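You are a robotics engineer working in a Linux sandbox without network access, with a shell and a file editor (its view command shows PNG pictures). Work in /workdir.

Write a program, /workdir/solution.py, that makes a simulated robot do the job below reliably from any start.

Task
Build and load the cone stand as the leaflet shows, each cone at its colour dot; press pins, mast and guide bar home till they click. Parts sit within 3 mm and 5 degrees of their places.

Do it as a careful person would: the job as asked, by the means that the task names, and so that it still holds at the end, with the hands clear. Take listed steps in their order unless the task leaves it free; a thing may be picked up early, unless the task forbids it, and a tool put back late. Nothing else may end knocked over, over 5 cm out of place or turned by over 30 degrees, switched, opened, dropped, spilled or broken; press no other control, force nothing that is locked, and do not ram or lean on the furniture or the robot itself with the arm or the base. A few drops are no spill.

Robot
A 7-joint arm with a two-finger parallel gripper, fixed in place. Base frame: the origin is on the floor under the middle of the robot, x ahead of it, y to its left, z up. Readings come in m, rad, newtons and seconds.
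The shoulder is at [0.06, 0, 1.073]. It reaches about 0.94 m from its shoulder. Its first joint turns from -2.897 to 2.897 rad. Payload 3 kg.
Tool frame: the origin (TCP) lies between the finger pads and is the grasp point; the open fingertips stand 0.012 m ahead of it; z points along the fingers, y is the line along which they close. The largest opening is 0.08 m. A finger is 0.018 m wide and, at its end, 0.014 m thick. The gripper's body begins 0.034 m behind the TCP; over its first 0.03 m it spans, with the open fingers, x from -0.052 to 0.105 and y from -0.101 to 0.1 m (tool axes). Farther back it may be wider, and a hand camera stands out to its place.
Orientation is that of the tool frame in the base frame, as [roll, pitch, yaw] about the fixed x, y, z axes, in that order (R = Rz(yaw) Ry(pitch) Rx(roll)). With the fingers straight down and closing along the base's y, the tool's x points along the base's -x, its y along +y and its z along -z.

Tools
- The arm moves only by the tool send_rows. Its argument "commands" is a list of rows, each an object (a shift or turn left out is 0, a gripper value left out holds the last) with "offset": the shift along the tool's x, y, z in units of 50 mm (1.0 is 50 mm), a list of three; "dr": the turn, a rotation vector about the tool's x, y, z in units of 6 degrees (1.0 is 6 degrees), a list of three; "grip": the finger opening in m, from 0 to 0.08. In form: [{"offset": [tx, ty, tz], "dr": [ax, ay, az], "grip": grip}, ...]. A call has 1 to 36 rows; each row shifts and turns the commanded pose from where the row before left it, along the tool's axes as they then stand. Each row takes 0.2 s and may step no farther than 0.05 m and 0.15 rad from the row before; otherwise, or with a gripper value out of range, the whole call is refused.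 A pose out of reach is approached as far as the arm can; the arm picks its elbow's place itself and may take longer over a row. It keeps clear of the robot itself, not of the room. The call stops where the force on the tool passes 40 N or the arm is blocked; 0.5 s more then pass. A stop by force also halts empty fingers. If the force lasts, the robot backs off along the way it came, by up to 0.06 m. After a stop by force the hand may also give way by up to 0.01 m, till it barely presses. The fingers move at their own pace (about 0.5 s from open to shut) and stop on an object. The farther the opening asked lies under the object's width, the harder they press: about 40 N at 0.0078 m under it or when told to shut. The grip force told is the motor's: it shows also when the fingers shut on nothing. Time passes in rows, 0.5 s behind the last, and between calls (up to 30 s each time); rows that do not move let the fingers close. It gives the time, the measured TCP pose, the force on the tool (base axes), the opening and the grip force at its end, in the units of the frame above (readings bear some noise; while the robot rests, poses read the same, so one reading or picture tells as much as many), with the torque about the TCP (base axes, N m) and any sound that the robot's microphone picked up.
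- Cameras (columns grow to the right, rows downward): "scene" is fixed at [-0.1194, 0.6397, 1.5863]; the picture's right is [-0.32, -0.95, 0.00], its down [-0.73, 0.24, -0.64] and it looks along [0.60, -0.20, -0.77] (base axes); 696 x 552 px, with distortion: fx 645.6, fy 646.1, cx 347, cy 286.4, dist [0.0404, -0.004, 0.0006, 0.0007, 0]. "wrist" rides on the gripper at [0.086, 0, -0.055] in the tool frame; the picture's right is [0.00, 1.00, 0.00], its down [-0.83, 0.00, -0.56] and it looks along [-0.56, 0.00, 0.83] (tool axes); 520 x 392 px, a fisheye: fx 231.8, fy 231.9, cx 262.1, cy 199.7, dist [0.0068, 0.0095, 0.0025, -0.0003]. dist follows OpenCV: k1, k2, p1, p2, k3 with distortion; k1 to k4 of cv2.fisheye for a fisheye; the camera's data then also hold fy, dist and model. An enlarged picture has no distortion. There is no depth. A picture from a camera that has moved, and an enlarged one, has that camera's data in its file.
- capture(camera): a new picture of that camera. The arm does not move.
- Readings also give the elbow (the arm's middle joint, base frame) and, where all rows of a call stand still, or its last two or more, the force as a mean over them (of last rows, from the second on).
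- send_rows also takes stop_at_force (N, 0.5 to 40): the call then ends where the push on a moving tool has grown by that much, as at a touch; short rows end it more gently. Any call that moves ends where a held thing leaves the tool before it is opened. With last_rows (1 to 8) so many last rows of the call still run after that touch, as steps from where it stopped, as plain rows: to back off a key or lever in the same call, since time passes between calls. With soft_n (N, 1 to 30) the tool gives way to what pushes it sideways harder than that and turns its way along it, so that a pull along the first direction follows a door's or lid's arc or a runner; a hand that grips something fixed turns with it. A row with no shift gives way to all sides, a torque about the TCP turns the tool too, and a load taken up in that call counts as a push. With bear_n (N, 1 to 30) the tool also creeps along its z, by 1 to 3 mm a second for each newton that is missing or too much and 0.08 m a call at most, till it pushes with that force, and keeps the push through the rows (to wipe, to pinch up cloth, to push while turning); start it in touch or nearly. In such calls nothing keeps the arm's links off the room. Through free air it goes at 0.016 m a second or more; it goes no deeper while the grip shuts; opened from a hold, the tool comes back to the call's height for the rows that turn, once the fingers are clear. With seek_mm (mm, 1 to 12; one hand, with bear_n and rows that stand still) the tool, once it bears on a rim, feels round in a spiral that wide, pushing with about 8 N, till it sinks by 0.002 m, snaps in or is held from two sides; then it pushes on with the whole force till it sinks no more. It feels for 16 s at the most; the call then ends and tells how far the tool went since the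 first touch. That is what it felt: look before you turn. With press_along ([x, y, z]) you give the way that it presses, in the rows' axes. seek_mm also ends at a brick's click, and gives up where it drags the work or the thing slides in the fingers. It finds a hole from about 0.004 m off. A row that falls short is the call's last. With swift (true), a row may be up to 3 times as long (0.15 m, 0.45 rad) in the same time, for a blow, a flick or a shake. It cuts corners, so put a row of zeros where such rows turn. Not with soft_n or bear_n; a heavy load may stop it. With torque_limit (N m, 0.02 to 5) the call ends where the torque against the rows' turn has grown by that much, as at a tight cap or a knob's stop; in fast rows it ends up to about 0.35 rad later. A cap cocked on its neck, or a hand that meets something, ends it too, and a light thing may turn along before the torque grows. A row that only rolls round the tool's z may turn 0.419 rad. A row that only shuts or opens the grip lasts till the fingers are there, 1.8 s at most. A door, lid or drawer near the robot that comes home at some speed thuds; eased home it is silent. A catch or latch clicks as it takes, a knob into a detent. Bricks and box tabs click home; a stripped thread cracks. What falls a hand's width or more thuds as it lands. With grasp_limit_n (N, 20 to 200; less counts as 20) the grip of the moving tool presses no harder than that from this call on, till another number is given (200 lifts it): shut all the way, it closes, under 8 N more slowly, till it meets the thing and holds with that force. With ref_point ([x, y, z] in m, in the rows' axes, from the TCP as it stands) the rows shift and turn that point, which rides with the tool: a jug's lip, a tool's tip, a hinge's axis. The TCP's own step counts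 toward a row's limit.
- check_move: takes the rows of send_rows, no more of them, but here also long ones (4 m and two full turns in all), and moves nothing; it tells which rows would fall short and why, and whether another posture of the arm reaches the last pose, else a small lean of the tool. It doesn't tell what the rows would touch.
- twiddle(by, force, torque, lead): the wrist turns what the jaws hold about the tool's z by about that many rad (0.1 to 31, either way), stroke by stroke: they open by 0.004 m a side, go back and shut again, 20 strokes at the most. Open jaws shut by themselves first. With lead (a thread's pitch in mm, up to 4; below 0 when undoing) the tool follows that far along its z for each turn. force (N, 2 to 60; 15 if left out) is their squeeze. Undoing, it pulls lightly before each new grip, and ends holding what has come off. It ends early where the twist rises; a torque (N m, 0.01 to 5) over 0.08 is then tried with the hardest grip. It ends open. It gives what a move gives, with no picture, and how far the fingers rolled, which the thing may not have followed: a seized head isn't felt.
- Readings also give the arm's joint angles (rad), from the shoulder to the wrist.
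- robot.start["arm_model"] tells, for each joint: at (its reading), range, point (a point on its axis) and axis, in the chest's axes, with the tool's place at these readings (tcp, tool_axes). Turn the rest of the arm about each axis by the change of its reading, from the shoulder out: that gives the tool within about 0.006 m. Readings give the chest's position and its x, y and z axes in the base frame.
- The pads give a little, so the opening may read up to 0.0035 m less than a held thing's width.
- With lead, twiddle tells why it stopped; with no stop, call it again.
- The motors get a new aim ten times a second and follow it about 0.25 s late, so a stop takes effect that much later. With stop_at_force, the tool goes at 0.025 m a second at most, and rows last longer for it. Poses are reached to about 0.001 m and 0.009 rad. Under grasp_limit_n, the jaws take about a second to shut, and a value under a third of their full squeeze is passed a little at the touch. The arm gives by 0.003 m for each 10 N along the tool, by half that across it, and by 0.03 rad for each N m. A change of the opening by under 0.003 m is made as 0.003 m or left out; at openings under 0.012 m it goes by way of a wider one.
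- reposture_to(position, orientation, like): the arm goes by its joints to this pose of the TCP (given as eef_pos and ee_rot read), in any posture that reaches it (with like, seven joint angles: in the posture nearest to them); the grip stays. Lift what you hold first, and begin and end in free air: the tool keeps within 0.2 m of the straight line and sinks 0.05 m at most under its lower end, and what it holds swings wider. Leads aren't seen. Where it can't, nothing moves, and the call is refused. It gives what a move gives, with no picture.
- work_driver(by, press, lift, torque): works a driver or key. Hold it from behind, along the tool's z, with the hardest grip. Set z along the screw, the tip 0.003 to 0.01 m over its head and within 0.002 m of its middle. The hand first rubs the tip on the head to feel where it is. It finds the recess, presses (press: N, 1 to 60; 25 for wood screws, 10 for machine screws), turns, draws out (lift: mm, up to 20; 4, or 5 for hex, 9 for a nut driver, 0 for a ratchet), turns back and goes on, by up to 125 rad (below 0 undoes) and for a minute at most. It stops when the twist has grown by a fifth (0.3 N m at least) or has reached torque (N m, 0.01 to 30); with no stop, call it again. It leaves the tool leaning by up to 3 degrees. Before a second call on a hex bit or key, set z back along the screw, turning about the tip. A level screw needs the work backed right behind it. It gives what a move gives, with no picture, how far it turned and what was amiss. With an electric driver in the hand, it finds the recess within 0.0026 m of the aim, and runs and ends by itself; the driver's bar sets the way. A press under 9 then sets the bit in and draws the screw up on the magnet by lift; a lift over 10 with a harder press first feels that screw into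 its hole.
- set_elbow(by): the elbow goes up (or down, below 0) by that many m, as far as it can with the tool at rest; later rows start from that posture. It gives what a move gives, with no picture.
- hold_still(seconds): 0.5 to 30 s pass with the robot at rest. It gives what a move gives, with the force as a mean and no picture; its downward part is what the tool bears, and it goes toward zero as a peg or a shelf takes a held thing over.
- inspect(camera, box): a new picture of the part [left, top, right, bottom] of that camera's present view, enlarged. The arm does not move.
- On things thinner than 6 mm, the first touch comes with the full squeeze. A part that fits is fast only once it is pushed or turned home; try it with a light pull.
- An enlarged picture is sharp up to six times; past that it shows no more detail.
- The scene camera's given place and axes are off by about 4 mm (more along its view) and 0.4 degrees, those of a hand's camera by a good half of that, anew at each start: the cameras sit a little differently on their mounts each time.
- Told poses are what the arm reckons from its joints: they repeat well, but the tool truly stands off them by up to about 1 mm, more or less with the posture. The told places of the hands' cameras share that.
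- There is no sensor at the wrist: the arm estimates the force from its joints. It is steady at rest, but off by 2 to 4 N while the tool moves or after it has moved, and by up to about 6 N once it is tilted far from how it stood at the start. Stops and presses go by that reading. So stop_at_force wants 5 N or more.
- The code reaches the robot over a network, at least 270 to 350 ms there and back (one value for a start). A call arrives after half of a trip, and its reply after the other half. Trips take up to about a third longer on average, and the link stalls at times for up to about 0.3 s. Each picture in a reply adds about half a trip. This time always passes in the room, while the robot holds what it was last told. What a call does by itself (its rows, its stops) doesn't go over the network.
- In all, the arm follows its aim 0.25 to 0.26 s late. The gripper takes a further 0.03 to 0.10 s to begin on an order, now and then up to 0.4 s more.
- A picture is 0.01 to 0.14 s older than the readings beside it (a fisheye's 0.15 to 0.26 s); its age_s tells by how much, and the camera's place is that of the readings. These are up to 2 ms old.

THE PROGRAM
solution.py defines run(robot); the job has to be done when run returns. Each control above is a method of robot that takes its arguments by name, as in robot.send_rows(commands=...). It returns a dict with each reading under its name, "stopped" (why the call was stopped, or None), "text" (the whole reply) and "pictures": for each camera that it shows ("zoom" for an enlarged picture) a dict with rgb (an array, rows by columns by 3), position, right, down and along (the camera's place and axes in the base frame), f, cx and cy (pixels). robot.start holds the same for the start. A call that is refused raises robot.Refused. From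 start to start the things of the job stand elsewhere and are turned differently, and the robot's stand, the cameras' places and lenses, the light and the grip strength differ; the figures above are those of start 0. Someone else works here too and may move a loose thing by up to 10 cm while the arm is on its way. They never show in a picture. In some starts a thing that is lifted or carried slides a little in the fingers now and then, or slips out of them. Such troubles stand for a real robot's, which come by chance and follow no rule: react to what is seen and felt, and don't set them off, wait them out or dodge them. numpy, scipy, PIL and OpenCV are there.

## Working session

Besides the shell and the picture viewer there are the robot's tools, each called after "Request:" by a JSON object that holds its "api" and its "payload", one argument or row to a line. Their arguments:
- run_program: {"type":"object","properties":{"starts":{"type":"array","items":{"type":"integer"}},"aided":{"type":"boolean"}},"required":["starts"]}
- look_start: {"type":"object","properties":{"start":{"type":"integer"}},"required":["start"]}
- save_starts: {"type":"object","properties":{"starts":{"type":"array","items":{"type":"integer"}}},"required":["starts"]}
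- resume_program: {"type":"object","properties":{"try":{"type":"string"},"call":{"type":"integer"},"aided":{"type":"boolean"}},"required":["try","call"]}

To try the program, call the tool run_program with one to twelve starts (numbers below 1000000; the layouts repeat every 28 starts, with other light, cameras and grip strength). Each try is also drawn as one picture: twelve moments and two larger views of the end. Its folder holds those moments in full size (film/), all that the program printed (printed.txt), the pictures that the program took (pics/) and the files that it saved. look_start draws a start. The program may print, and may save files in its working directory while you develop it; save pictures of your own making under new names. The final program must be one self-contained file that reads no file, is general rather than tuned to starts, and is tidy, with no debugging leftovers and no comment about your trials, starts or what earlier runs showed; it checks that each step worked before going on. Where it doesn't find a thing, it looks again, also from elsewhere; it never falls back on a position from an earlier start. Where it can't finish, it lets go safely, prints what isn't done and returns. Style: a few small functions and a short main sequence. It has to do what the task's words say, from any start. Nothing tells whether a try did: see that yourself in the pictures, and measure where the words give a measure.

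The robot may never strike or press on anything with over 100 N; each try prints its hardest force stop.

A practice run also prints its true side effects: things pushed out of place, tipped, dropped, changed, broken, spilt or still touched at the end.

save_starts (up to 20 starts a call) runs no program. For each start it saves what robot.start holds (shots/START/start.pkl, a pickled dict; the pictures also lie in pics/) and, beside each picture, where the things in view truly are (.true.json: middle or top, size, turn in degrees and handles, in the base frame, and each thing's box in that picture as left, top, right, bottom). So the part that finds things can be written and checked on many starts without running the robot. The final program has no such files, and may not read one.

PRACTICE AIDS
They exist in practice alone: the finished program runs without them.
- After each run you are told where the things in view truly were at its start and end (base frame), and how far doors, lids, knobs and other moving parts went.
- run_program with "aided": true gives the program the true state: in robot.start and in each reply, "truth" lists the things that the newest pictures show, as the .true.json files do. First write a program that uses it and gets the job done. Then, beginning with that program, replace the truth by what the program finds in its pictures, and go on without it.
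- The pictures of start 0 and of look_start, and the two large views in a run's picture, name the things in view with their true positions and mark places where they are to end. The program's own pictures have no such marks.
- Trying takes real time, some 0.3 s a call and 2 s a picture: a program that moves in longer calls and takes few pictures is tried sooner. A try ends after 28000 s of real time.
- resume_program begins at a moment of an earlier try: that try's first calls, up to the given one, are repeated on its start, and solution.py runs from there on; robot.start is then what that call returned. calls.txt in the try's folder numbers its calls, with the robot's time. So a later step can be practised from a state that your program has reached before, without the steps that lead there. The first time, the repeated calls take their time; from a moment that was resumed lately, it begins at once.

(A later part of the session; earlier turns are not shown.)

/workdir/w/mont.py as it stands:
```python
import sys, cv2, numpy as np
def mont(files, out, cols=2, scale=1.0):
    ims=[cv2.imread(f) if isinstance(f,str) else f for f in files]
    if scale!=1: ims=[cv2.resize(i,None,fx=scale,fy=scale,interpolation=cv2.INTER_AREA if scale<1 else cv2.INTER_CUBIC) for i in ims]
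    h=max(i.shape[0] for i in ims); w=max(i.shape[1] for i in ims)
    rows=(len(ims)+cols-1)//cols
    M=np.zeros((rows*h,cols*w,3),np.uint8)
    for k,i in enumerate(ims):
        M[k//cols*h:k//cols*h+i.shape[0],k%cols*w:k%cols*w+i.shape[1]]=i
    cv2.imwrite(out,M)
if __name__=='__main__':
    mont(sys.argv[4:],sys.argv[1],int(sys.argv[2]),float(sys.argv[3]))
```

View /workdir/w/a.png

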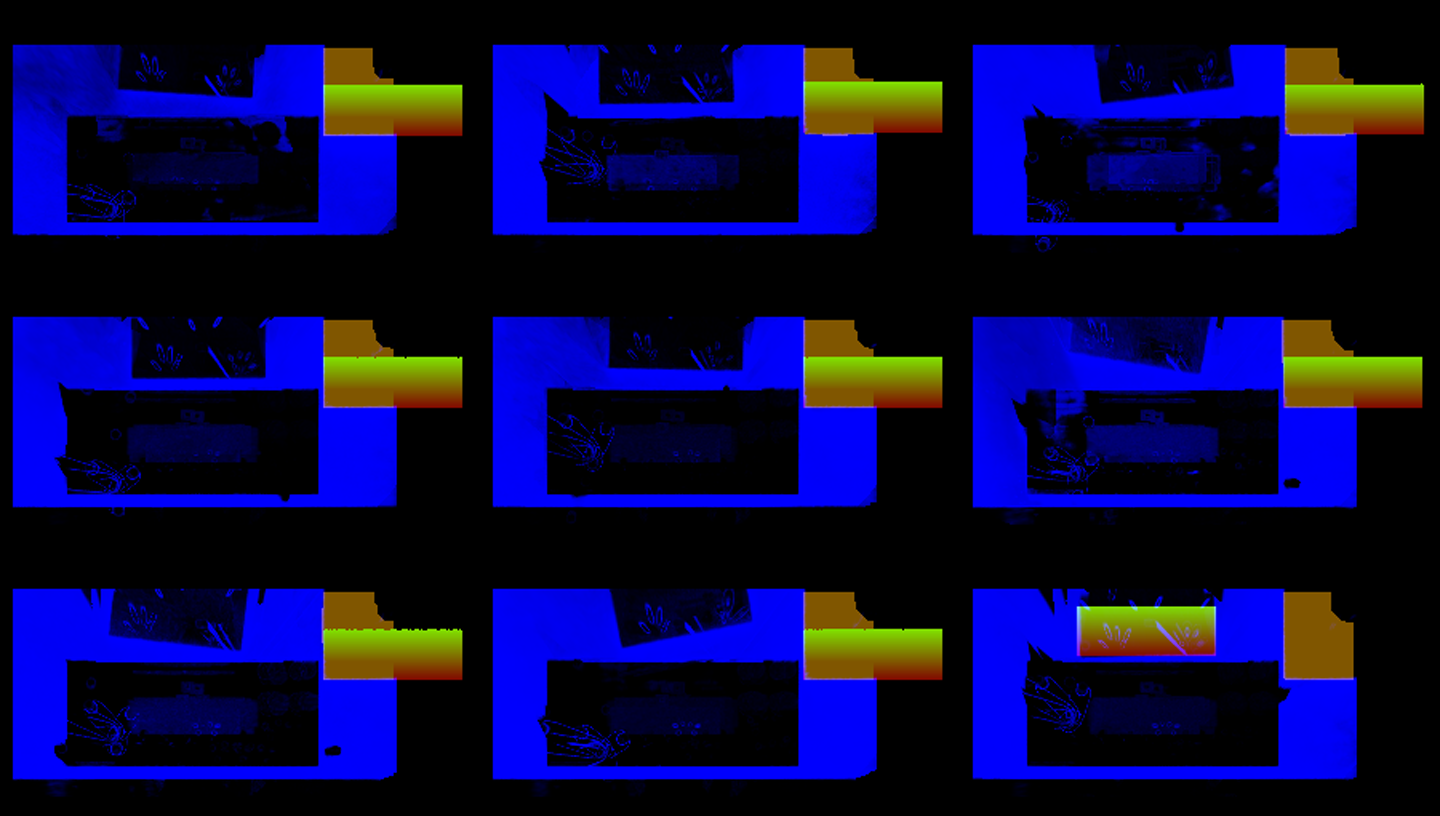

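```bash
cd /workdir; cat build.sh; wc -l src/*.py; cat src/10_head.py src/20_shapes.py src/25_kit.py
```

```text
#!/bin/sh
cd /workdir; cat src/[0-9]*.py "$@" > solution.py
   76 src/10_head.py
   52 src/20_shapes.py
   78 src/25_kit.py
   63 src/30_camera.py
   84 src/40_fit.py
  142 src/50_arm.py
   55 src/60_base.py
  104 src/70_survey.py
  654 total
"""Build and load the overlock cone stand: pins, felt pads, holders, cones, mast, guide bar.

Parts are found with the wrist camera by fitting their outlines, measured again in the hand,
set down by feel and checked by sight.  Lengths are in metres and angles in radians.
"""
import itertools
from collections import namedtuple
from dataclasses import dataclass

import cv2
import numpy as np
from scipy import ndimage
from scipy.optimize import least_squares
from scipy.spatial import cKDTree
from scipy.spatial.transform import Rotation

MM = 0.001
DEG = np.pi / 180
X, Y, Z = np.eye(3)


class Trouble(Exception):
    """A step did not work."""


# ---------------------------------------------------------------- geometry

def unit(v):
    return v / np.maximum(np.linalg.norm(v, axis=-1, keepdims=True), 1e-12)


def turn(vector):
    return cv2.Rodrigues(np.asarray(vector, float))[0]


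def angle(a, b):
    return np.arccos(np.clip(unit(a) @ unit(b), -1, 1))


def swing(a, b):
    """The shortest rotation that takes direction a to direction b."""
    return turn(unit(np.cross(a, b)) * angle(a, b))


def grid(*ranges):
    return np.array(list(itertools.product(*ranges)), float)


class Pose:
    """A place p and axes R; pose @ pose chains them and pose(points) maps points."""

    def __init__(self, p, R=np.eye(3)):
        self.p, self.R = np.array(p, float), np.array(R, float)

    def __matmul__(self, other):
        return Pose(self(other.p), self.R @ other.R)

    def __call__(self, points):
        return np.asarray(points) @ self.R.T + self.p

    @property
    def inv(self):
        return Pose(-self.p @ self.R, self.R.T)

    @property
    def axis(self):
        return self.R[:, 2]

    def shifted(self, by):
        return Pose(self.p + by, self.R)

    def nudged(self, step):
        """Shifted by step[:3] and turned by step[3:], in its own axes."""
        return self @ Pose(step[:3], turn(step[3:]))


# ---------------------------------------------------------------- shapes

Shape = namedtuple("Shape", "skin at along face_a face_b convex sharp")
ROUND = np.array([(np.cos(a), np.sin(a)) for a in np.arange(48) * 7.5 * DEG])


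def oblong(x, y, bevel=0):
    x, y = x / 2, y / 2
    half = np.array([(x, y - bevel), (x - bevel, y), (bevel - x, y), (-x, y - bevel)] if bevel else [(x, y), (-x, y)])
    return np.r_[half, -half]


def dotted(start, end, pitch):
    count = max(int(np.ceil(np.linalg.norm(end - start, axis=-1).max() / pitch)), 1)
    return np.linspace(start, end, 2 * count + 1)[1::2]


def solid(section, profile, pose=Pose((0, 0, 0)), pitch=2 * MM):
    """Points on the skin and the edges of a cross-section swept along a profile of (scale, height) in mm.

    The profile runs up the outside.  Its first and last entries only tell how the faces go on.
    """
    rings = np.array([np.c_[section * s, np.full(len(section), z)] for s, z in profile]) * MM
    after = np.roll(rings, -1, 1)
    faces = unit(np.cross(after[:-1] - rings[1:], after[1:] - rings[:-1]))
    found = []

    def add(start, end, a, b, convex):
        found.extend((at, unit(end - start), a, b, convex, a @ b < 0.8) for at in dotted(start, end, pitch))

    for i, j in itertools.product(range(1, len(rings) - 1), range(len(section))):
        below, above = faces[i - 1, j], faces[i, j]
        add(rings[i, j], after[i, j], below, above, (rings[i + 1, j] - rings[i, j]) @ below < 0)
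        if i < len(rings) - 2 and profile[i + 1][1] > profile[i][1]:
            add(rings[i, j], rings[i + 1, j], faces[i, j - 1], above, True)
    loops = dotted(rings, after, pitch).swapaxes(0, 1)
    skin = np.concatenate([dotted(a, b, pitch).reshape(-1, 3) for a, b in zip(loops, loops[1:])])
    skin = skin[np.unique(np.round(2 * skin / pitch), axis=0, return_index=True)[1]]
    at, along, a, b, convex, sharp = map(np.array, zip(*found))
    return Shape(pose(skin), pose(at), along @ pose.R.T, a @ pose.R.T, b @ pose.R.T, convex, sharp)


def joined(*solids):
    return Shape(*map(np.concatenate, zip(*solids)))


def block(x, y, z, pitch=4):
    """Points on the faces of a box that spans the given ranges in mm."""
    points = grid(*(np.linspace(a, b, int(np.ceil((b - a) / pitch)) + 1) for a, b in (x, y, z)))
    return points[(points == points.min(0)).any(1) | (points == points.max(0)).any(1)] * MM


# ---------------------------------------------------------------- the kit

# The base's frame has its origin in the middle of its top, x along the row of holes and y toward the mast.
# A part's own frame has its origin under its foot and z along its axis.
BOARD, TABLE = -22 * MM, -32 * MM
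HOLES = grid([-117, -39, 39, 117], [0], [0]) * MM
DOTS = HOLES - 34.5 * MM * Y
SOCKET = np.array([0, 58, 0]) * MM
RACK = grid([-135, -85, -35, 15], [-101], [-22]) * MM
PEGS = grid([234, 326], [38, 128], [-15]) * MM
STAND = np.array([165, 129, -22]) * MM
FIXTURES = np.r_[block((-392, 392), (-152, 172), (-23, -22), 2), block((-156, 156), (-41, 41), (-1, 0), 2),
                 block((-20, 20), (41, 74), (9, 10), 2), block((-152, 32), (-113, -89), (-11, -10), 2),
                 block((152, 178), (116, 142), (1, 2), 2), block((-113, -101), (122, 146), (-5, -4), 2),
                 block((41, 53), (122, 146), (-5, -4), 2),
                 *(peg + block((-4, 4), (-4, 4), (7, 8), 2) for peg in PEGS)]

PIN_SHAPE = solid(ROUND, [(0, 0), (2.4, 0), (4, 2.4), (4, 82.6), (2.4, 85), (0, 85)])
PAD_SHAPE = solid(ROUND, [(4.5, 1), (5.2, 0), (27.6, 0), (27.6, 8), (5.2, 8), (4.5, 7)])
HOLDER_SHAPE = joined(solid(ROUND, [(4.3, 1), (4.3, 0), (17.5, 0), (17.5, 8.3), (11.8, 40), (11.7, 40.5)]),
                      solid(ROUND, [(10.3, 39), (10.3, 40), (4.3, 40), (4.3, 39)]))
CONE_SHAPE = solid(ROUND, [(0, 0), (26.2, 0), (26.2, 6), (27.2, 16.7), (21, 91), (12.4, 101), (11.3, 110),
                           (8.2, 110), (8.2, 100)])
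MAST_SHAPE = solid(oblong(12, 8), [(0, 0), (0.85, 0), (1, 1), (1, 209), (0.85, 210), (0, 210)])
BAR_SHAPE = joined(solid(oblong(12, 9, 1.6), [(0, -129), (1, -129), (1, 129), (0, 129)],
                         Pose(Z * 22 * MM, np.c_[Y, Z, X])),
                   solid(oblong(18.5, 15), [(0, 0), (1, 0), (1, 17.5), (1, 18)]))

# Colours: log red over green, log blue over green and log brightness, each against the board's wood, and tolerances.
COLOURS = {"table": ((-0.21, 0.08, -0.2), (0.09, 0.12, 0.7)), "green": ((-1.0, -0.3, -1.2), (0.55, 0.3, 0.9)),
           "white": ((-0.11, 0.19, 0.2), (0.08, 0.09, 0.22)), "grey": ((-0.11, 0.25, -0.3), (0.08, 0.08, 0.25)),
           "black": ((-0.03, 0.12, -1.8), (0.22, 0.22, 0.9)),
           "purple": ((0.65, 0.8, -0.85), (0.35, 0.38, 0.8)), "yellow": ((0.12, -0.95, -0.6), (0.2, 0.5, 0.8)),
           "teal": ((-0.87, 0.17, -0.75), (0.42, 0.2, 0.8)), "red": ((1.0, 0.14, -1.1), (0.45, 0.22, 0.8))}


@dataclass(eq=False)
class Kind:
    name: str
    shape: Shape
    length: float
    width: float
    grip: float  # how far over its foot it is held
    seat: float  # how far over the base its foot ends
    entry: float = 69 * MM  # how far over the base its foot first meets what it goes onto or into
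    slide: float = 0  # how far it may be left to slide down by itself
    squeeze: float = 0  # the opening that holds it
    sides: int = 24  # from how many sides it can be gripped
    rolls: tuple = (0,)  # how far it lets the closing fingers rock it, in degrees
    clicks: bool = False
    reversible: bool = False
    colour: str = None


PIN = Kind("pin", PIN_SHAPE, 0.085, 0.008, 0.075, -0.016, entry=0, clicks=True, reversible=True)
PAD = Kind("felt pad", PAD_SHAPE, 0.008, 0.055, 0.009, 0, slide=0.045, squeeze=0.049, reversible=True, colour="grey")
HOLDER = Kind("holder", HOLDER_SHAPE, 0.04, 0.033, 0.028, 0.008, slide=0.035, rolls=(0, 10, -10, 20, -20), colour="black")
CONES = [Kind(colour + " cone", CONE_SHAPE, 0.11, 0.046, 0.083, 0.008, slide=0.003, colour=colour)
         for colour in ("purple", "yellow", "teal", "red")]
MAST = Kind("mast", MAST_SHAPE, 0.21, 0.012, 0.198, -0.016, entry=0.01, sides=4, clicks=True, reversible=True)
BAR = Kind("guide bar", BAR_SHAPE, 0.026, 0.016, 0.018, 0.178, entry=0.194, sides=2, rolls=HOLDER.rolls, clicks=True,
           colour="white")


@dataclass(eq=False)
class Part:
    kind: Kind
    pose: Pose

    @property
    def middle(self):
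        return self.pose(Z * self.kind.length / 2)

    @property
    def skin(self):
        return self.pose(self.kind.shape.skin)
```

```bash
cd /workdir; cat src/30_camera.py src/40_fit.py src/50_arm.py
```

```text
# ---------------------------------------------------------------- pictures

class View:
    """A picture and its camera, corrected by `mount` (a shift and a turn in the camera's axes)."""

    def __init__(self, data, mount=np.zeros(6)):
        u, _, v = np.linalg.svd(np.stack([data["right"], data["down"], data["along"]], 1))
        self.told = Pose(data["position"], u @ v)
        self.pose = self.told.nudged(mount)
        self.f = np.array([data["f"], data.get("fy", data["f"])])
        self.centre = np.array([data["cx"], data["cy"]])
        self.model, self.dist = data.get("model"), data.get("dist")
        self.rgb, self.blurs = data["rgb"], {}
        self.hidden = np.zeros(self.rgb.shape[:2], np.uint8)
        if self.model == "fisheye":
            rows, columns = np.indices(self.hidden.shape)
            self.hidden[np.hypot(columns - data["cx"], rows - data["cy"]) > 1.08 * data["f"]] = 1

    def pixels(self, points):
        q = self.pose.inv(points)
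        if self.model == "fisheye":
            r = np.maximum(np.hypot(q[..., 0], q[..., 1]), 1e-9)
            t = np.arctan2(r, q[..., 2])
            flat = q[..., :2] * (t * np.polyval([*self.dist[::-1], 1], t * t) / r)[..., None]
        else:
            flat = q[..., :2] / np.maximum(q[..., 2:], 1e-3)
            if self.model:
                flat = flat * (1 + self.dist[0] * (flat ** 2).sum(-1, keepdims=True))
        return flat * self.f + self.centre

    def on_level(self, pixels, height):
        """The points at a height that the pixels show (not for the fisheye)."""
        flat = (pixels - self.centre) / self.f
        if self.model:
            flat = flat / (1 + self.dist[0] * (flat ** 2).sum(-1, keepdims=True))
        rays = np.c_[flat, np.ones(len(flat))] @ self.pose.R.T
        return self.pose.p + rays * (height - self.pose.p[2]) / np.minimum(rays[:, 2:], -1e-3)

    def hide(self, points):
        """Leave out what the hull of these points covers."""
        points = points[self.pose.inv(points)[:, 2] > 0.005]
        if len(points):
            hull = cv2.convexHull(np.clip(self.pixels(points), -30000, 30000).astype("i4"))
            cv2.fillConvexPoly(self.hidden, hull, 1)

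    def shows(self, pixels):
        height, width = self.hidden.shape
        x, y = np.moveaxis(np.round(pixels).astype(int), -1, 0)
        inside = (x > 1) & (y > 1) & (x < width - 2) & (y < height - 2)
        return inside & (self.hidden[np.clip(y, 0, height - 1), np.clip(x, 0, width - 1)] == 0)

    def blurred(self, sigma):
        level = max(-1, round(2 * np.log2(sigma)))
        if level not in self.blurs:
            self.blurs[level] = cv2.GaussianBlur(self.rgb.astype("f4"), (0, 0), 2 ** (level / 2))
        return self.blurs[level]


def sample(image, pixels):
    """The image's values at a table of pixels."""
    return cv2.remap(image, pixels.astype("f4"), None, cv2.INTER_LINEAR, borderMode=cv2.BORDER_REPLICATE)


# ---------------------------------------------------------------- fitting outlines to pictures

STEPS = np.arange(-12, 13)


def outline(shape, pose, view):
    """The edge points that a camera sees, and their outward normals across the line of sight."""
    sight = pose.inv(view.pose.p) - shape.at
    a, b = (shape.face_a * sight).sum(1) > 0, (shape.face_b * sight).sum(1) > 0
    keep = np.flatnonzero(((a != b) & shape.convex) | (a & b & shape.sharp))
    keep = keep[view.shows(view.pixels(pose(shape.at[keep])))]
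    normal = unit(np.cross(shape.along[keep], sight[keep]))
    normal *= np.where(((shape.face_a[keep] + shape.face_b[keep]) * normal).sum(1) < 0, -1, 1)[:, None]
    return pose(shape.at[keep]), normal @ pose.R.T


def edge_strength(view, points, normals, step):
    """Edges met across each outline point: their offsets (in steps) and strengths (0 to 1)."""
    at = view.pixels(points)
    across = view.pixels(points + normals * step) - at
    image = view.blurred(0.6 * np.median(np.linalg.norm(across, axis=1)))
    line = at[:, None] + across[:, None] * np.arange(STEPS[0] - 2, STEPS[-1] + 3)[:, None]
    aside = across[:, None, ::-1] * (1.5, -1.5)
    left, right = sample(image, line + aside), sample(image, line - aside)
    seen = (left + right + sample(image, line)) / 3
    level = np.sqrt(np.median(seen.mean(2), axis=1)[:, None] / 128 + 0.1)
    change = np.linalg.norm(seen[:, 2:] - seen[:, :-2], axis=2) / level
    slant = np.linalg.norm(left - right, axis=2)[:, 1:-1] / level
    before, here, after = change[:, :-2], change[:, 1:-1], change[:, 2:]
    offset = STEPS + np.clip((after - before) / (2 * np.maximum(2 * here - before - after, 1e-6)), -0.5, 0.5)
    clear = np.maximum(here - slant[:, 1:-1], 0) ** 2
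    return offset, clear / (clear + 12 ** 2) * (here >= before) * (here > after)


def fit(shape, guess, views, frame, shifts, turns, finest=0.15 * MM):
    """The pose that lays the outline on the pictures' edges, and the share of it that found one.

    The guess may be off by about `shifts` (mm) along and `turns` (degrees) round the axes of `frame`.
    """
    random = np.random.default_rng(0)
    spread, total = np.r_[np.multiply(shifts, MM), np.multiply(turns, DEG)], np.zeros(6)
    local = frame.inv @ guess
    sway = np.linalg.norm(np.cross(local(shape.at)[::7, None], np.diag(spread[3:])), axis=2).max()
    step = max(np.linalg.norm(spread[:3]) + sway, 4 * finest) / 6
    for stage, step in enumerate([step, *np.geomspace(step, finest, 2 + int(np.log2(max(step / finest, 1))))]):
        now, slopes, offsets, strengths = frame.nudged(total * spread), [], [], []
        for view in views:
            at, normal = outline(shape, now @ local, view)
            if len(at):
                offset, strength = edge_strength(view, at, normal, step)
                slopes.append(np.c_[normal @ frame.R, np.cross(at - now.p, normal) @ frame.R] * spread / step)
                offsets.append(offset)
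                strengths.append(strength)
        if sum(map(len, slopes)) < 20:
            return guess, 0.0
        slopes, offsets, strengths = map(np.concatenate, (slopes, offsets, strengths))
        change = np.zeros(6)
        if stage < 3:
            table = ndimage.gaussian_filter1d(strengths, 1.0, axis=1, mode="constant")
            table = np.pad(np.minimum(table, 0.4), ((0, 0), (1, 1)))
            for scale in np.array([1, 0.5, 0.25]) * min(1, 9 / np.abs(slopes).sum(1).mean()):
                tries = np.r_[[change], change + random.normal(size=(400, 6)) * scale]
                index = np.clip(np.round(tries @ slopes.T) - STEPS[0] + 1, 0, len(STEPS) + 1).astype(int)
                worth = table[np.arange(len(table)), index].mean(1) - 0.002 * ((total + tries) ** 2).sum(1)
                change = tries[worth.argmax()]
        for width in (2, 1.5, 1.5, 1, 1, 1):
            near = strengths * np.exp(-0.5 * ((offsets - (slopes @ change)[:, None]) / width) ** 2)
            weight = near.sum(1) / (near.sum(1) + 0.3) / (4 * width ** 2)
            aim = (near * offsets).sum(1) / (near.sum(1) + 1e-9)
            change = np.linalg.solve((slopes.T * weight) @ slopes + np.eye(6), slopes.T @ (weight * aim) - total)
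        total = total + change
    near = strengths * np.exp(-0.5 * ((offsets - (slopes @ change)[:, None]) / 2) ** 2)
    return frame.nudged(total * spread) @ local, float(near.max(1).mean())


def refit(part, views, shifts, turns, finest=0.15 * MM):
    """The part where the pictures show it, and how well it fits.  It may be off across, up and in its lean."""
    frame = Pose(part.middle, turn(Z * yaw_of(part.pose.R)))
    spin = 0 if part.kind.sides > 4 and part.pose.axis[2] > 0.95 else turns[1]
    pose, quality = fit(part.kind.shape, part.pose, views, frame, (shifts[0], shifts[0], shifts[1]),
                        (turns[0], turns[0], spin), finest)
    return Part(part.kind, pose), quality


# ---------------------------------------------------------------- the arm

LENS = Pose((0.086, 0, -0.055), np.c_[Y, turn(Y * -34.2 * DEG) @ -X, turn(Y * -34.2 * DEG) @ Z])
PALM = block((-21, 21), (-102, 102), (-100, -34), 6)
HAND = np.r_[PALM, block((-32, 32), (-102, 102), (-100, -60), 8), block((-52, -31), (-18, 18), (-85, -47), 6),
             block((75, 107), (-14, 14), (-80, -47), 6), block((30, 80), (-6, 6), (-100, -66), 6),
             block((-46, 46), (-65, 90), (-160, -100), 10), block((-48, 48), (-48, 48), (-270, -160), 12)]
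FINGER = np.r_[block((-9.5, 9.5), (0, 14), (-8, 12), 4), block((-10.5, 10.5), (0, 26), (-36, -8), 4)]
BALL = unit(block((-1, 1), (-1, 1), (-1, 1), 0.3))


def fingers(opening):
    return [(FINGER + Y * opening / 2) * (1, side, 1) for side in (1, -1)]


def facing(yaw, tilt=0.0):
    """Tool axes with the fingers down, the camera looking toward `yaw` and the tips swung that way by `tilt`."""
    return turn(Z * yaw) @ turn(Y * (np.pi - tilt))


def yaw_of(R):
    return np.arctan2(-R[0, 1], R[1, 1])


def wrapped(a):
    return (a + np.pi) % (2 * np.pi) - np.pi


class Joints:
    """The arm's joints: they tell in advance which poses it reaches, and where its wrist then is."""

    def __init__(self, start):
        model = start["arm_model"]
        chest = Pose(start["chest position"], np.transpose(start["chest axes"]))
        self.at, (self.low, self.high) = np.array(model["at"]), np.transpose(model["range"]) + [[0.2], [-0.2]]
        self.low[3] = 0.75  # the elbow keeps a little bend
        self.points, self.axes = chest(model["point"]), np.array(model["axis"]) @ chest.R.T
        self.tool = chest @ Pose(model["tcp"], np.transpose(model["tool_axes"]))

    def bearing(self, pose):
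        return np.arctan2(*(pose.p - self.points[0])[1::-1])

    def twist(self, pose):
        """Roughly the last joint's angle at a pose."""
        middle = (self.low[6] + self.high[6]) / 2
        return middle + wrapped(self.bearing(pose) - yaw_of(pose.R) - middle)

    def forward(self, q):
        R, p, points, axes = np.tile(np.eye(3), (len(q), 1, 1)), np.zeros((len(q), 3)), [], []
        for j in range(7):
            axes.append(R @ self.axes[j])
            points.append(R @ self.points[j] + p)
            step = Rotation.from_rotvec(axes[j] * (q[:, j:j + 1] - self.at[j])).as_matrix()
            R, p = step @ R, np.einsum("nij,nj->ni", step, p - points[j]) + points[j]
        return R @ self.tool.p + p, R @ self.tool.R, np.stack(points, 1), np.stack(axes, 1)

    def solve(self, poses):
        """For each pose: whether it is reached, the joint angles, and points on the wrist."""
        goal_p, goal_R = np.array([pose.p for pose in poses]), np.array([pose.R for pose in poses])
        q = np.array([(self.bearing(pose), 0.3, 0, 1.8, 0, 1.0, self.twist(pose)) for pose in poses])
        for _ in range(20):
            p, R, points, axes = self.forward(q)
            miss = np.c_[goal_p - p, 0.3 * Rotation.from_matrix(goal_R @ R.swapaxes(1, 2)).as_rotvec()]
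            J = np.concatenate([np.cross(axes, p[:, None] - points), 0.3 * axes], 2)
            step = (J @ np.linalg.solve(J.swapaxes(1, 2) @ J + 2e-4 * np.eye(6), miss[..., None]))[..., 0]
            q = np.clip(q + step / np.maximum(np.abs(step).max(1, keepdims=True) / 0.4, 1), self.low, self.high)
        wrist = [points[:, 5, None] + axes[:, 5, None] * side + 0.055 * BALL for side in (-0.06, 0, 0.06)]
        return np.linalg.norm(miss, axis=1) < 1.5 * MM, q, np.concatenate(wrist, 1)

    def line(self, a, b, step=0.04):
        """Poses that ease from a to b in a straight line, turning the way that the last joint allows."""
        spin = wrapped(self.bearing(b) - self.bearing(a)) - self.twist(b) + self.twist(a)
        lean = Rotation.from_matrix(a.R.T @ turn(-Z * spin) @ b.R).as_rotvec()
        rows = max(np.linalg.norm(b.p - a.p), 0.3 * (abs(spin) + np.linalg.norm(lean))) / step
        pace = np.ones(max(int(np.ceil(rows)), 1) + (rows > 1.5))
        if len(pace) > 2:
            pace[[0, -1]] = 0.5
        return [Pose(a.p + (b.p - a.p) * t, turn(Z * spin * t) @ a.R @ turn(lean * t))
                for t in np.cumsum(pace) / pace.sum()]


def as_rows(path):
    steps = [a.inv @ b for a, b in zip(path, path[1:])]
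    return [{"offset": (s.p / 0.05).tolist(), "dr": (Rotation.from_matrix(s.R).as_rotvec() / (6 * DEG)).tolist()}
            for s in steps]


class Arm:
    """Moves the tool and takes pictures.  `pose` is where the tool was last sent, as the wrist camera tells it."""

    def __init__(self, robot):
        self.robot, self.reading, self.joints = robot, robot.start, Joints(robot.start)
        self.fisheye, self.mount = View(robot.start["pictures"]["wrist"]), np.zeros(6)
        self.offset, self.clicked = np.zeros(3), False
        self.pose = self.measured

    @property
    def measured(self):
        return Pose(self.reading["eef_pos"] + self.offset, Rotation.from_euler("xyz", self.reading["ee_rot"]).as_matrix())

    @property
    def opening(self):
        return self.reading["gripper_width"]

    def follow(self, path, grip=None, **options):
        """Run through the poses; False if something stopped the tool on the way."""
        for first in range(0, len(path), 36):
            part = path[first:first + 36]
            rows = as_rows([self.pose, *part])
            if grip is not None:
                rows[0]["grip"] = float(grip)
            self.reading = self.robot.send_rows(commands=rows, **options)
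            self.clicked |= "snap" in str(self.reading.get("heard"))
            if self.reading["stopped"] or any("out of reach" in key for key in self.reading):
                self.pose = self.measured
                return False
            self.pose = part[-1]
        return True

    def go(self, *stops, step=0.04, **options):
        """Move in straight lines from stop to stop, and come to rest."""
        path = [pose for a, b in zip((self.pose, *stops), stops) for pose in self.joints.line(a, b, step)]
        return self.follow(path + path[-1:], **options)

    def grip(self, opening):
        self.follow([self.pose] * 4, grip=opening)

    def look(self, points):
        """An enlarged wrist picture of the points, or None if they are out of view."""
        self.fisheye.pose = (self.pose @ LENS).nudged(self.mount)
        pixels, size = self.fisheye.pixels(points), self.fisheye.hidden.shape[::-1]
        low, high = np.clip([pixels.min(0) - 5, pixels.max(0) + 5], 0, size).astype(int).tolist()
        if min(np.subtract(high, low)) < 10:
            return None
        view = View(self.robot.inspect(camera="wrist", box=low + high)["pictures"]["zoom"], self.mount)
        self.pose = view.told @ LENS.inv
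        self.offset = self.pose.p - self.reading["eef_pos"]
        for body in [PALM, *fingers(self.opening)]:
            view.hide(self.pose(body))
        return view
```

```bash
cd /workdir; cat src/60_base.py src/70_survey.py; cat w/dev.py w/e4.py w/t12.py
```

```text
# ---------------------------------------------------------------- finding the base

MARKS = np.r_[HOLES, DOTS]


def spots(view, size):
    """Pixels of the round spots, about `size` pixels wide, that stand out from a plain ground."""
    ground = cv2.medianBlur(view.rgb, 2 * int(1.5 * size) + 1)
    depth = 1 - (view.blurred(0.7) / (ground + 1.0)).min(-1)
    labels, found = ndimage.label(depth > 0.22)[0], [np.zeros((0, 2))]
    for number, box in enumerate(ndimage.find_objects(labels), 1):
        spot = labels[box] == number
        if 0.1 < spot.sum() / size ** 2 < 3 and spot.mean() > 0.55:
            weight = np.clip(depth[box] / np.percentile(depth[box][spot], 40) - 0.2, 0, 0.6)
            y, x = ndimage.center_of_mass(weight * ndimage.binary_dilation(spot))
            found.append([(x + box[1].start, y + box[0].start)])
    return np.concatenate(found)


def find_marks(view, height):
    """The base's rough pose from one picture and the pixels of its marks (nan where not seen), or None."""
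    middle = view.on_level(np.array([view.rgb.shape[1::-1]]) / 2, height)
    pixels = spots(view, min(9 * MM * view.f[0] / view.pose.inv(middle)[0, 2], 40))
    places = view.on_level(pixels, height)
    colours = sample(view.blurred(0.7), pixels[None])[0].max(1) if len(pixels) else []
    best, most = None, 6
    for a, b in itertools.permutations(places, 2):
        scale = np.linalg.norm(b - a) / np.linalg.norm(HOLES[3] - HOLES[0])
        if abs(scale - 1) < 0.08:
            base = Pose((a + b) / 2, np.c_[unit(b - a), np.cross(Z, unit(b - a)), Z])
            local = base.inv(places) / scale
            misses, index = cKDTree(local).query(MARKS)
            seen, on_base = misses < 4 * MM, (np.abs(local[:, :2]) < (0.145, 0.038)).all(1).sum()
            worth = 1.5 * seen.sum() - 0.5 * on_base
            if worth >= most and colours[index[:4]].mean() < colours[index[4:]].mean():
                best, most = (base, np.where(seen[:, None], pixels[index], np.nan)), worth
    return best


def measure_base(guess, sightings):
    """The base's pose and how the camera sits on its mount, from the marks seen from several sides."""
    def base_at(x):
        return guess.nudged(np.r_[x[6:9], 0, 0, x[9]])

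    def misses(x):
        marks, errors = base_at(x)(MARKS), []
        for view, pixels in sightings:
            view.pose = view.told.nudged(x[:6])
            errors.append((view.pixels(marks) - pixels) / view.f * view.pose.inv(marks)[:, 2:])
        return np.r_[np.nan_to_num(np.ravel(errors)) / MM, x[:6] / 0.02]

    x = least_squares(misses, np.zeros(10), loss="soft_l1", f_scale=0.3, x_scale=MM).x
    return base_at(x), x[:6], np.percentile(np.abs(misses(x)), 90) * MM


# ---------------------------------------------------------------- finding things on the table

def tints(view, base):
    """A picture's colours in the terms of COLOURS."""
    logs = np.log(view.blurred(0.7) + 8)
    board = view.pixels(base(grid(np.arange(-0.38, 0.38, 0.01), np.arange(-0.14, 0.16, 0.01), [BOARD])))
    logs -= np.median(sample(logs, board[None])[0, view.shows(board)], axis=0)
    return logs @ np.array([[1, -1, 0], [0, -1, 1], [1 / 3, 1 / 3, 1 / 3]], "f4").T


def likeness(tint, colour):
    middle, tolerance = np.array(COLOURS[colour], "f4")
    return np.exp(-0.7 * np.square(np.square((tint - middle) / tolerance)).sum(-1))


class Volume:
    """The space over the table, and the colour that each cell of it has in pictures from several sides."""
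    CELL, CORNER, SIZE = 5 * MM, np.array([-0.56, -0.24, TABLE]), (240, 130, 28)

    def __init__(self, base, views):
        self.base, self.layers = base, []
        self.cells = self.CORNER + self.CELL * np.moveaxis(np.indices(self.SIZE), 0, -1)
        points = base(self.cells.reshape(self.SIZE[0], -1, 3))
        for view in views:
            pixels = view.pixels(points).astype("f4")
            weight = view.shows(pixels) * 0.3 / np.linalg.norm(points - view.pose.p, axis=-1)
            self.layers.append((tints(view, base), pixels, weight.astype("f4").reshape(self.SIZE)))

    def votes(self, colour):
        return np.array([sample(likeness(tint, colour), pixels).reshape(self.SIZE) * (weight > 0)
                         for tint, pixels, weight in self.layers])

    def like(self, colour):
        weights = np.array([weight for _, _, weight in self.layers])
        return (self.votes(colour) * weights).sum(0) / (0.3 + weights.sum(0))

    def search(self, like, inside, outside, rests, least):
        """Poses, best first, that put the points `inside` on high values of `like` and those `outside` on low ones."""
        like = np.pad(np.moveaxis(like, 2, 0), ((0, 0), (60, 60), (60, 60)), "edge")

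        def mean_at(points):
            index = np.round((points - Z * TABLE) / self.CELL).astype(int) + (60, 60, 0)
            return sum(like[np.clip(k, 0, len(like) - 1), i:i + self.SIZE[0], j:j + self.SIZE[1]]
                       for i, j, k in index) / len(index)

        worth = np.array([mean_at(rest(inside)) - mean_at(rest(outside)) for rest in rests])
        best = worth.max(0)
        peaks = np.argwhere((best == ndimage.maximum_filter(best, 9)) & (best > least))
        return [self.base @ rests[worth[:, i, j].argmax()].shifted(self.cells[i, j, 0] * (1, 1, 0))
                for i, j in sorted(peaks, key=lambda peak: -best[tuple(peak)])]

    def guesses(self, kind, count):
        """Where parts of a kind seem to stand or lie, going by their colour."""
        some = np.random.default_rng(0).choice(len(kind.shape.at), 80)
        at, outward = kind.shape.at[some], unit(kind.shape.face_a + kind.shape.face_b)[some]
        like, levels = self.like(kind.colour), (BOARD, TABLE, 0, PEGS[0, 2])
        yaws = [turn(Z * a * DEG) for a in range(0, 360, 10)]
        standing = [Pose(Z * z, R) for z in levels for R in yaws[:18 if kind is BAR else 1]]
        lying = [Pose(Z * (z + kind.width / 2), R @ turn(X * np.pi / 2)) @ Pose(-Z * kind.length / 2)
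                 for z in levels[:3] for R in yaws]
        return [Part(kind, pose) for rests in (standing, lying)[:1 if kind is PAD else 2]
                for pose in self.search(like, at - 3 * MM * outward, at + 10 * MM * outward, rests, 0.12)[:count]]

    def furniture(self):
        """Points on top of the leaflet and the basket, which are found by how they cover the table."""
        x, y = np.moveaxis(self.cells[..., :1, :2], -1, 0)
        covered = (1 - self.votes("table").max(0)[..., :1]) * ((np.abs(x) > 0.395) | (y > 0.175)) * (y > 0)
        rests = [Pose(Z * TABLE, turn(Z * a * DEG)) for a in range(-30, 31, 2)]
        along = np.arange(-0.2, 0.21, 0.01)
        leaflet = self.search(covered, grid(along, (0.008, 0.03), [0]),
                              np.r_[grid(along, [-0.008], [0]), grid((-0.22, 0.22), (0.01, 0.02, 0.03, 0.04), [0])],
                              rests, 0.25)
        sheet = block((-215, 215), (0, 305), (0, 1), 1.5) @ turn(X * 60 * DEG).T
        basket = covered[..., 0] * (self.like("green")[..., :16].max(2) > 0.4) > 0.5
        basket = ndimage.binary_opening(ndimage.binary_closing(basket, iterations=3), np.ones((12, 12)))
        tops = self.cells[basket, 0][:, None] + block((-4, 4), (-4, 4), (99, 100), 2)
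        return np.concatenate([self.base(tops.reshape(-1, 3)), *(pose(sheet) for pose in leaflet[:1])])


def leanings(part, step):
    """The part turned round its middle into all directions that are `step` degrees apart."""
    axes = [turn(Z * around) @ turn(Y * lean) for lean in np.arange(0, 181, step) * DEG
            for around in np.linspace(0, 2 * np.pi, max(round(360 * np.sin(lean) / step), 1), endpoint=False)]
    return [Part(part.kind, Pose(part.middle, R) @ Pose(-Z * part.kind.length / 2)) for R in axes]


def recognise(guess, views, finest):
    """The best fit near a guess; a holder, whose colour tells little of its lean, is tried at every lean."""
    found = [refit(guess, views, (4, 3), (5, 6), finest)]
    if guess.kind is HOLDER and found[0][1] < 0.35:
        found += [refit(other, views, (3, 3), (15, 15), finest) for other in leanings(guess, 40)]
    return max(found, key=lambda one: one[1])


def best_of(found, count, taken):
    """The parts that fit best and stand neither in each other nor in the parts `taken`."""
    chosen = []
    for part, quality in sorted(found, key=lambda one: -one[1]):
        others = [other for other in chosen + taken if other.kind is part.kind]
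        if quality > 0.17 and all(np.linalg.norm(other.middle - part.middle) > 0.025 for other in others):
            chosen.append(part)
    return chosen[:count]


import glob,pickle,sys,json,time
sys.path.insert(0,'/workdir/w')
from mont import mont
for _f in sorted(glob.glob('/workdir/src/[0-9]*.py')): exec(compile(open(_f).read(),_f,'exec'))
np.set_printoptions(precision=4,suppress=True,linewidth=170)
def draw(view,items,scale=1):
    im=cv2.resize(view.rgb[...,::-1],None,fx=scale,fy=scale,interpolation=cv2.INTER_CUBIC).copy()
    for it in items:
        edges,pose=it[:2]; col=it[2] if len(it)>2 else (0,255,0)
        at,n=outline(edges,pose,view)
        for u in (view.pixels(pose(at))+0.5)*scale-0.5: cv2.circle(im,tuple(np.round(u*16).astype(int).tolist()),10,col,-1,cv2.LINE_AA,4)
    return im
def thaw(d):
    v=View.__new__(View); v.__dict__.update(d); v.told=Pose(*d['told']); v.pose=v.told; v.blurs={}; return v
def survey(n,run='009'):
    D=pickle.load(open(f'runs/{run}_start{n}/log.pkl','rb'))
    V={t:thaw(d) for t,d,w in D['log']}; guess=Pose(*D['base'])
    S=[(v,m[1]) for t,v in V.items() if t.startswith('base') for m in [find_marks(v,0.77)] if m]
    base,mount,err=measure_base(guess,S)
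    for v in V.values():
        v.pose=v.told.nudged(mount)
        if v.model=='fisheye':
            r,c=np.indices(v.hidden.shape); v.hidden[np.hypot(c-v.centre[0],r-v.centre[1])>1.08*v.f[0]]=1
        for b in [PALM,*fingers(0.08)]: v.hide((v.told@LENS.inv)(b))
    return V,base,mount,err,S
def truth(n):
    T=json.load(open(f'shots/{n%28}/pics/000_scene.true.json'))['things']+json.load(open(f'shots/{n%28}/pics/000_wrist.true.json'))['things']
    return list({tuple(t['centre']):t for t in T}.values())
import pickle
np.set_printoptions(precision=4,suppress=True,linewidth=170)
STATIONS = [(-280, -90, -25, 0), (-90, -100, 0, 10), (100, -110, 0, 20), (290, -90, 25, 0), (150, 20, 110, 0), (-150, 20, -100, 0)]
REGIONS = [grid(u, (-180, 180), (-30, 60)) * MM for u in ((-420, -150), (-190, 190), (130, 460))]
def run(robot):
    arm=Arm(robot); log=[]
    base,_=find_marks(View(robot.start['pictures']['scene']),0.77)
    print(base.p,base.R[:,0])
    def keep(tag,v):
        if v is not None: v.blurs={}; log.append((tag,dict(v.__dict__,told=(v.told.p,v.told.R),pose=None),arm.opening))
    for i,(u,v,yaw,tilt) in enumerate(STATIONS):
        T=base@Pose(np.array([u,v,240])*MM,facing((90+yaw)*DEG,tilt*DEG))
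        ok,q,_=arm.joints.solve([T])
        r=arm.go(T); print(i,r,ok,q[0],arm.reading['joint angles'],arm.reading['time_s'])
        keep(f'base{i}',arm.look(base(grid((-.14,.14),(-.05,.02),[0]))))
        for j,R in enumerate(REGIONS):
            if abs(R[:,0].mean()-u*MM)<0.45: keep(f'reg{i}{j}',arm.look(base(R)))
        keep(f'fish{i}',View(robot.capture(camera='wrist')['pictures']['wrist']))
    pickle.dump(dict(base=(base.p,base.R),log=log),open('log.pkl','wb'))
exec(open('w/dev.py').read())
ims=[]
for n in (28,29,30,31,33,36,37,40,41):
    V,base,mount,err,S=survey(n); vs=[V[f'fish{i}'] for i in range(6)]; T=truth(n); TP=np.array([t['centre'] for t in T])
    t0=time.time(); vol=Volume(base,vs); out=''
    for kind,cnt in [(PIN,4),(MAST,1),(PAD,4),(HOLDER,4),*[(c,1) for c in CONES],(BAR,1)]:
        G=[Part(kind,base@Pose(p)) for p in (RACK if kind is PIN else [STAND])] if kind.colour is None else vol.guesses(kind,cnt+1+(kind is BAR)*3)
        F=[refit(g,vs,(4,3),(5,6),0.4*MM) for g in G]
        if kind is HOLDER: F=[recognise(p,vs,0.4*MM) if 0.1<q<0.35 and not any(q2>0.35 and np.linalg.norm(p2.middle-p.middle)<0.025 for p2,q2 in F) else (p,q) for p,q in F]
        Q={id(p):q for p,q in F}; out+=' |'+kind.name[:3]
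        for p in best_of(F,cnt+1,[]):
            out+=f' {Q[id(p)]:.2f}/{np.linalg.norm(TP-p.middle,axis=1).min()*1e3:.0f}/{angle(p.pose.axis,Z)/DEG:.0f}'
    print(n,out,round(time.time()-t0,1))
    P=base.inv(vol.furniture()); H=np.zeros((300,200)); idx=np.clip(np.round((P-[-.6,-.3,0])/.005).astype(int),0,[299,199,99]); np.maximum.at(H,(idx[:,0],idx[:,1]),P[:,2]+0.04)
    bare=np.zeros_like(H); bare[8:248,12:142]=vol.votes('table').max(0)[...,0]
    ims.append(np.dstack([bare*255,H*800,(H>0)*128]).clip(0,255).astype('u1').transpose(1,0,2)[::-1][30:].copy())
mont(ims,'w/a.png',3,1.6)
```

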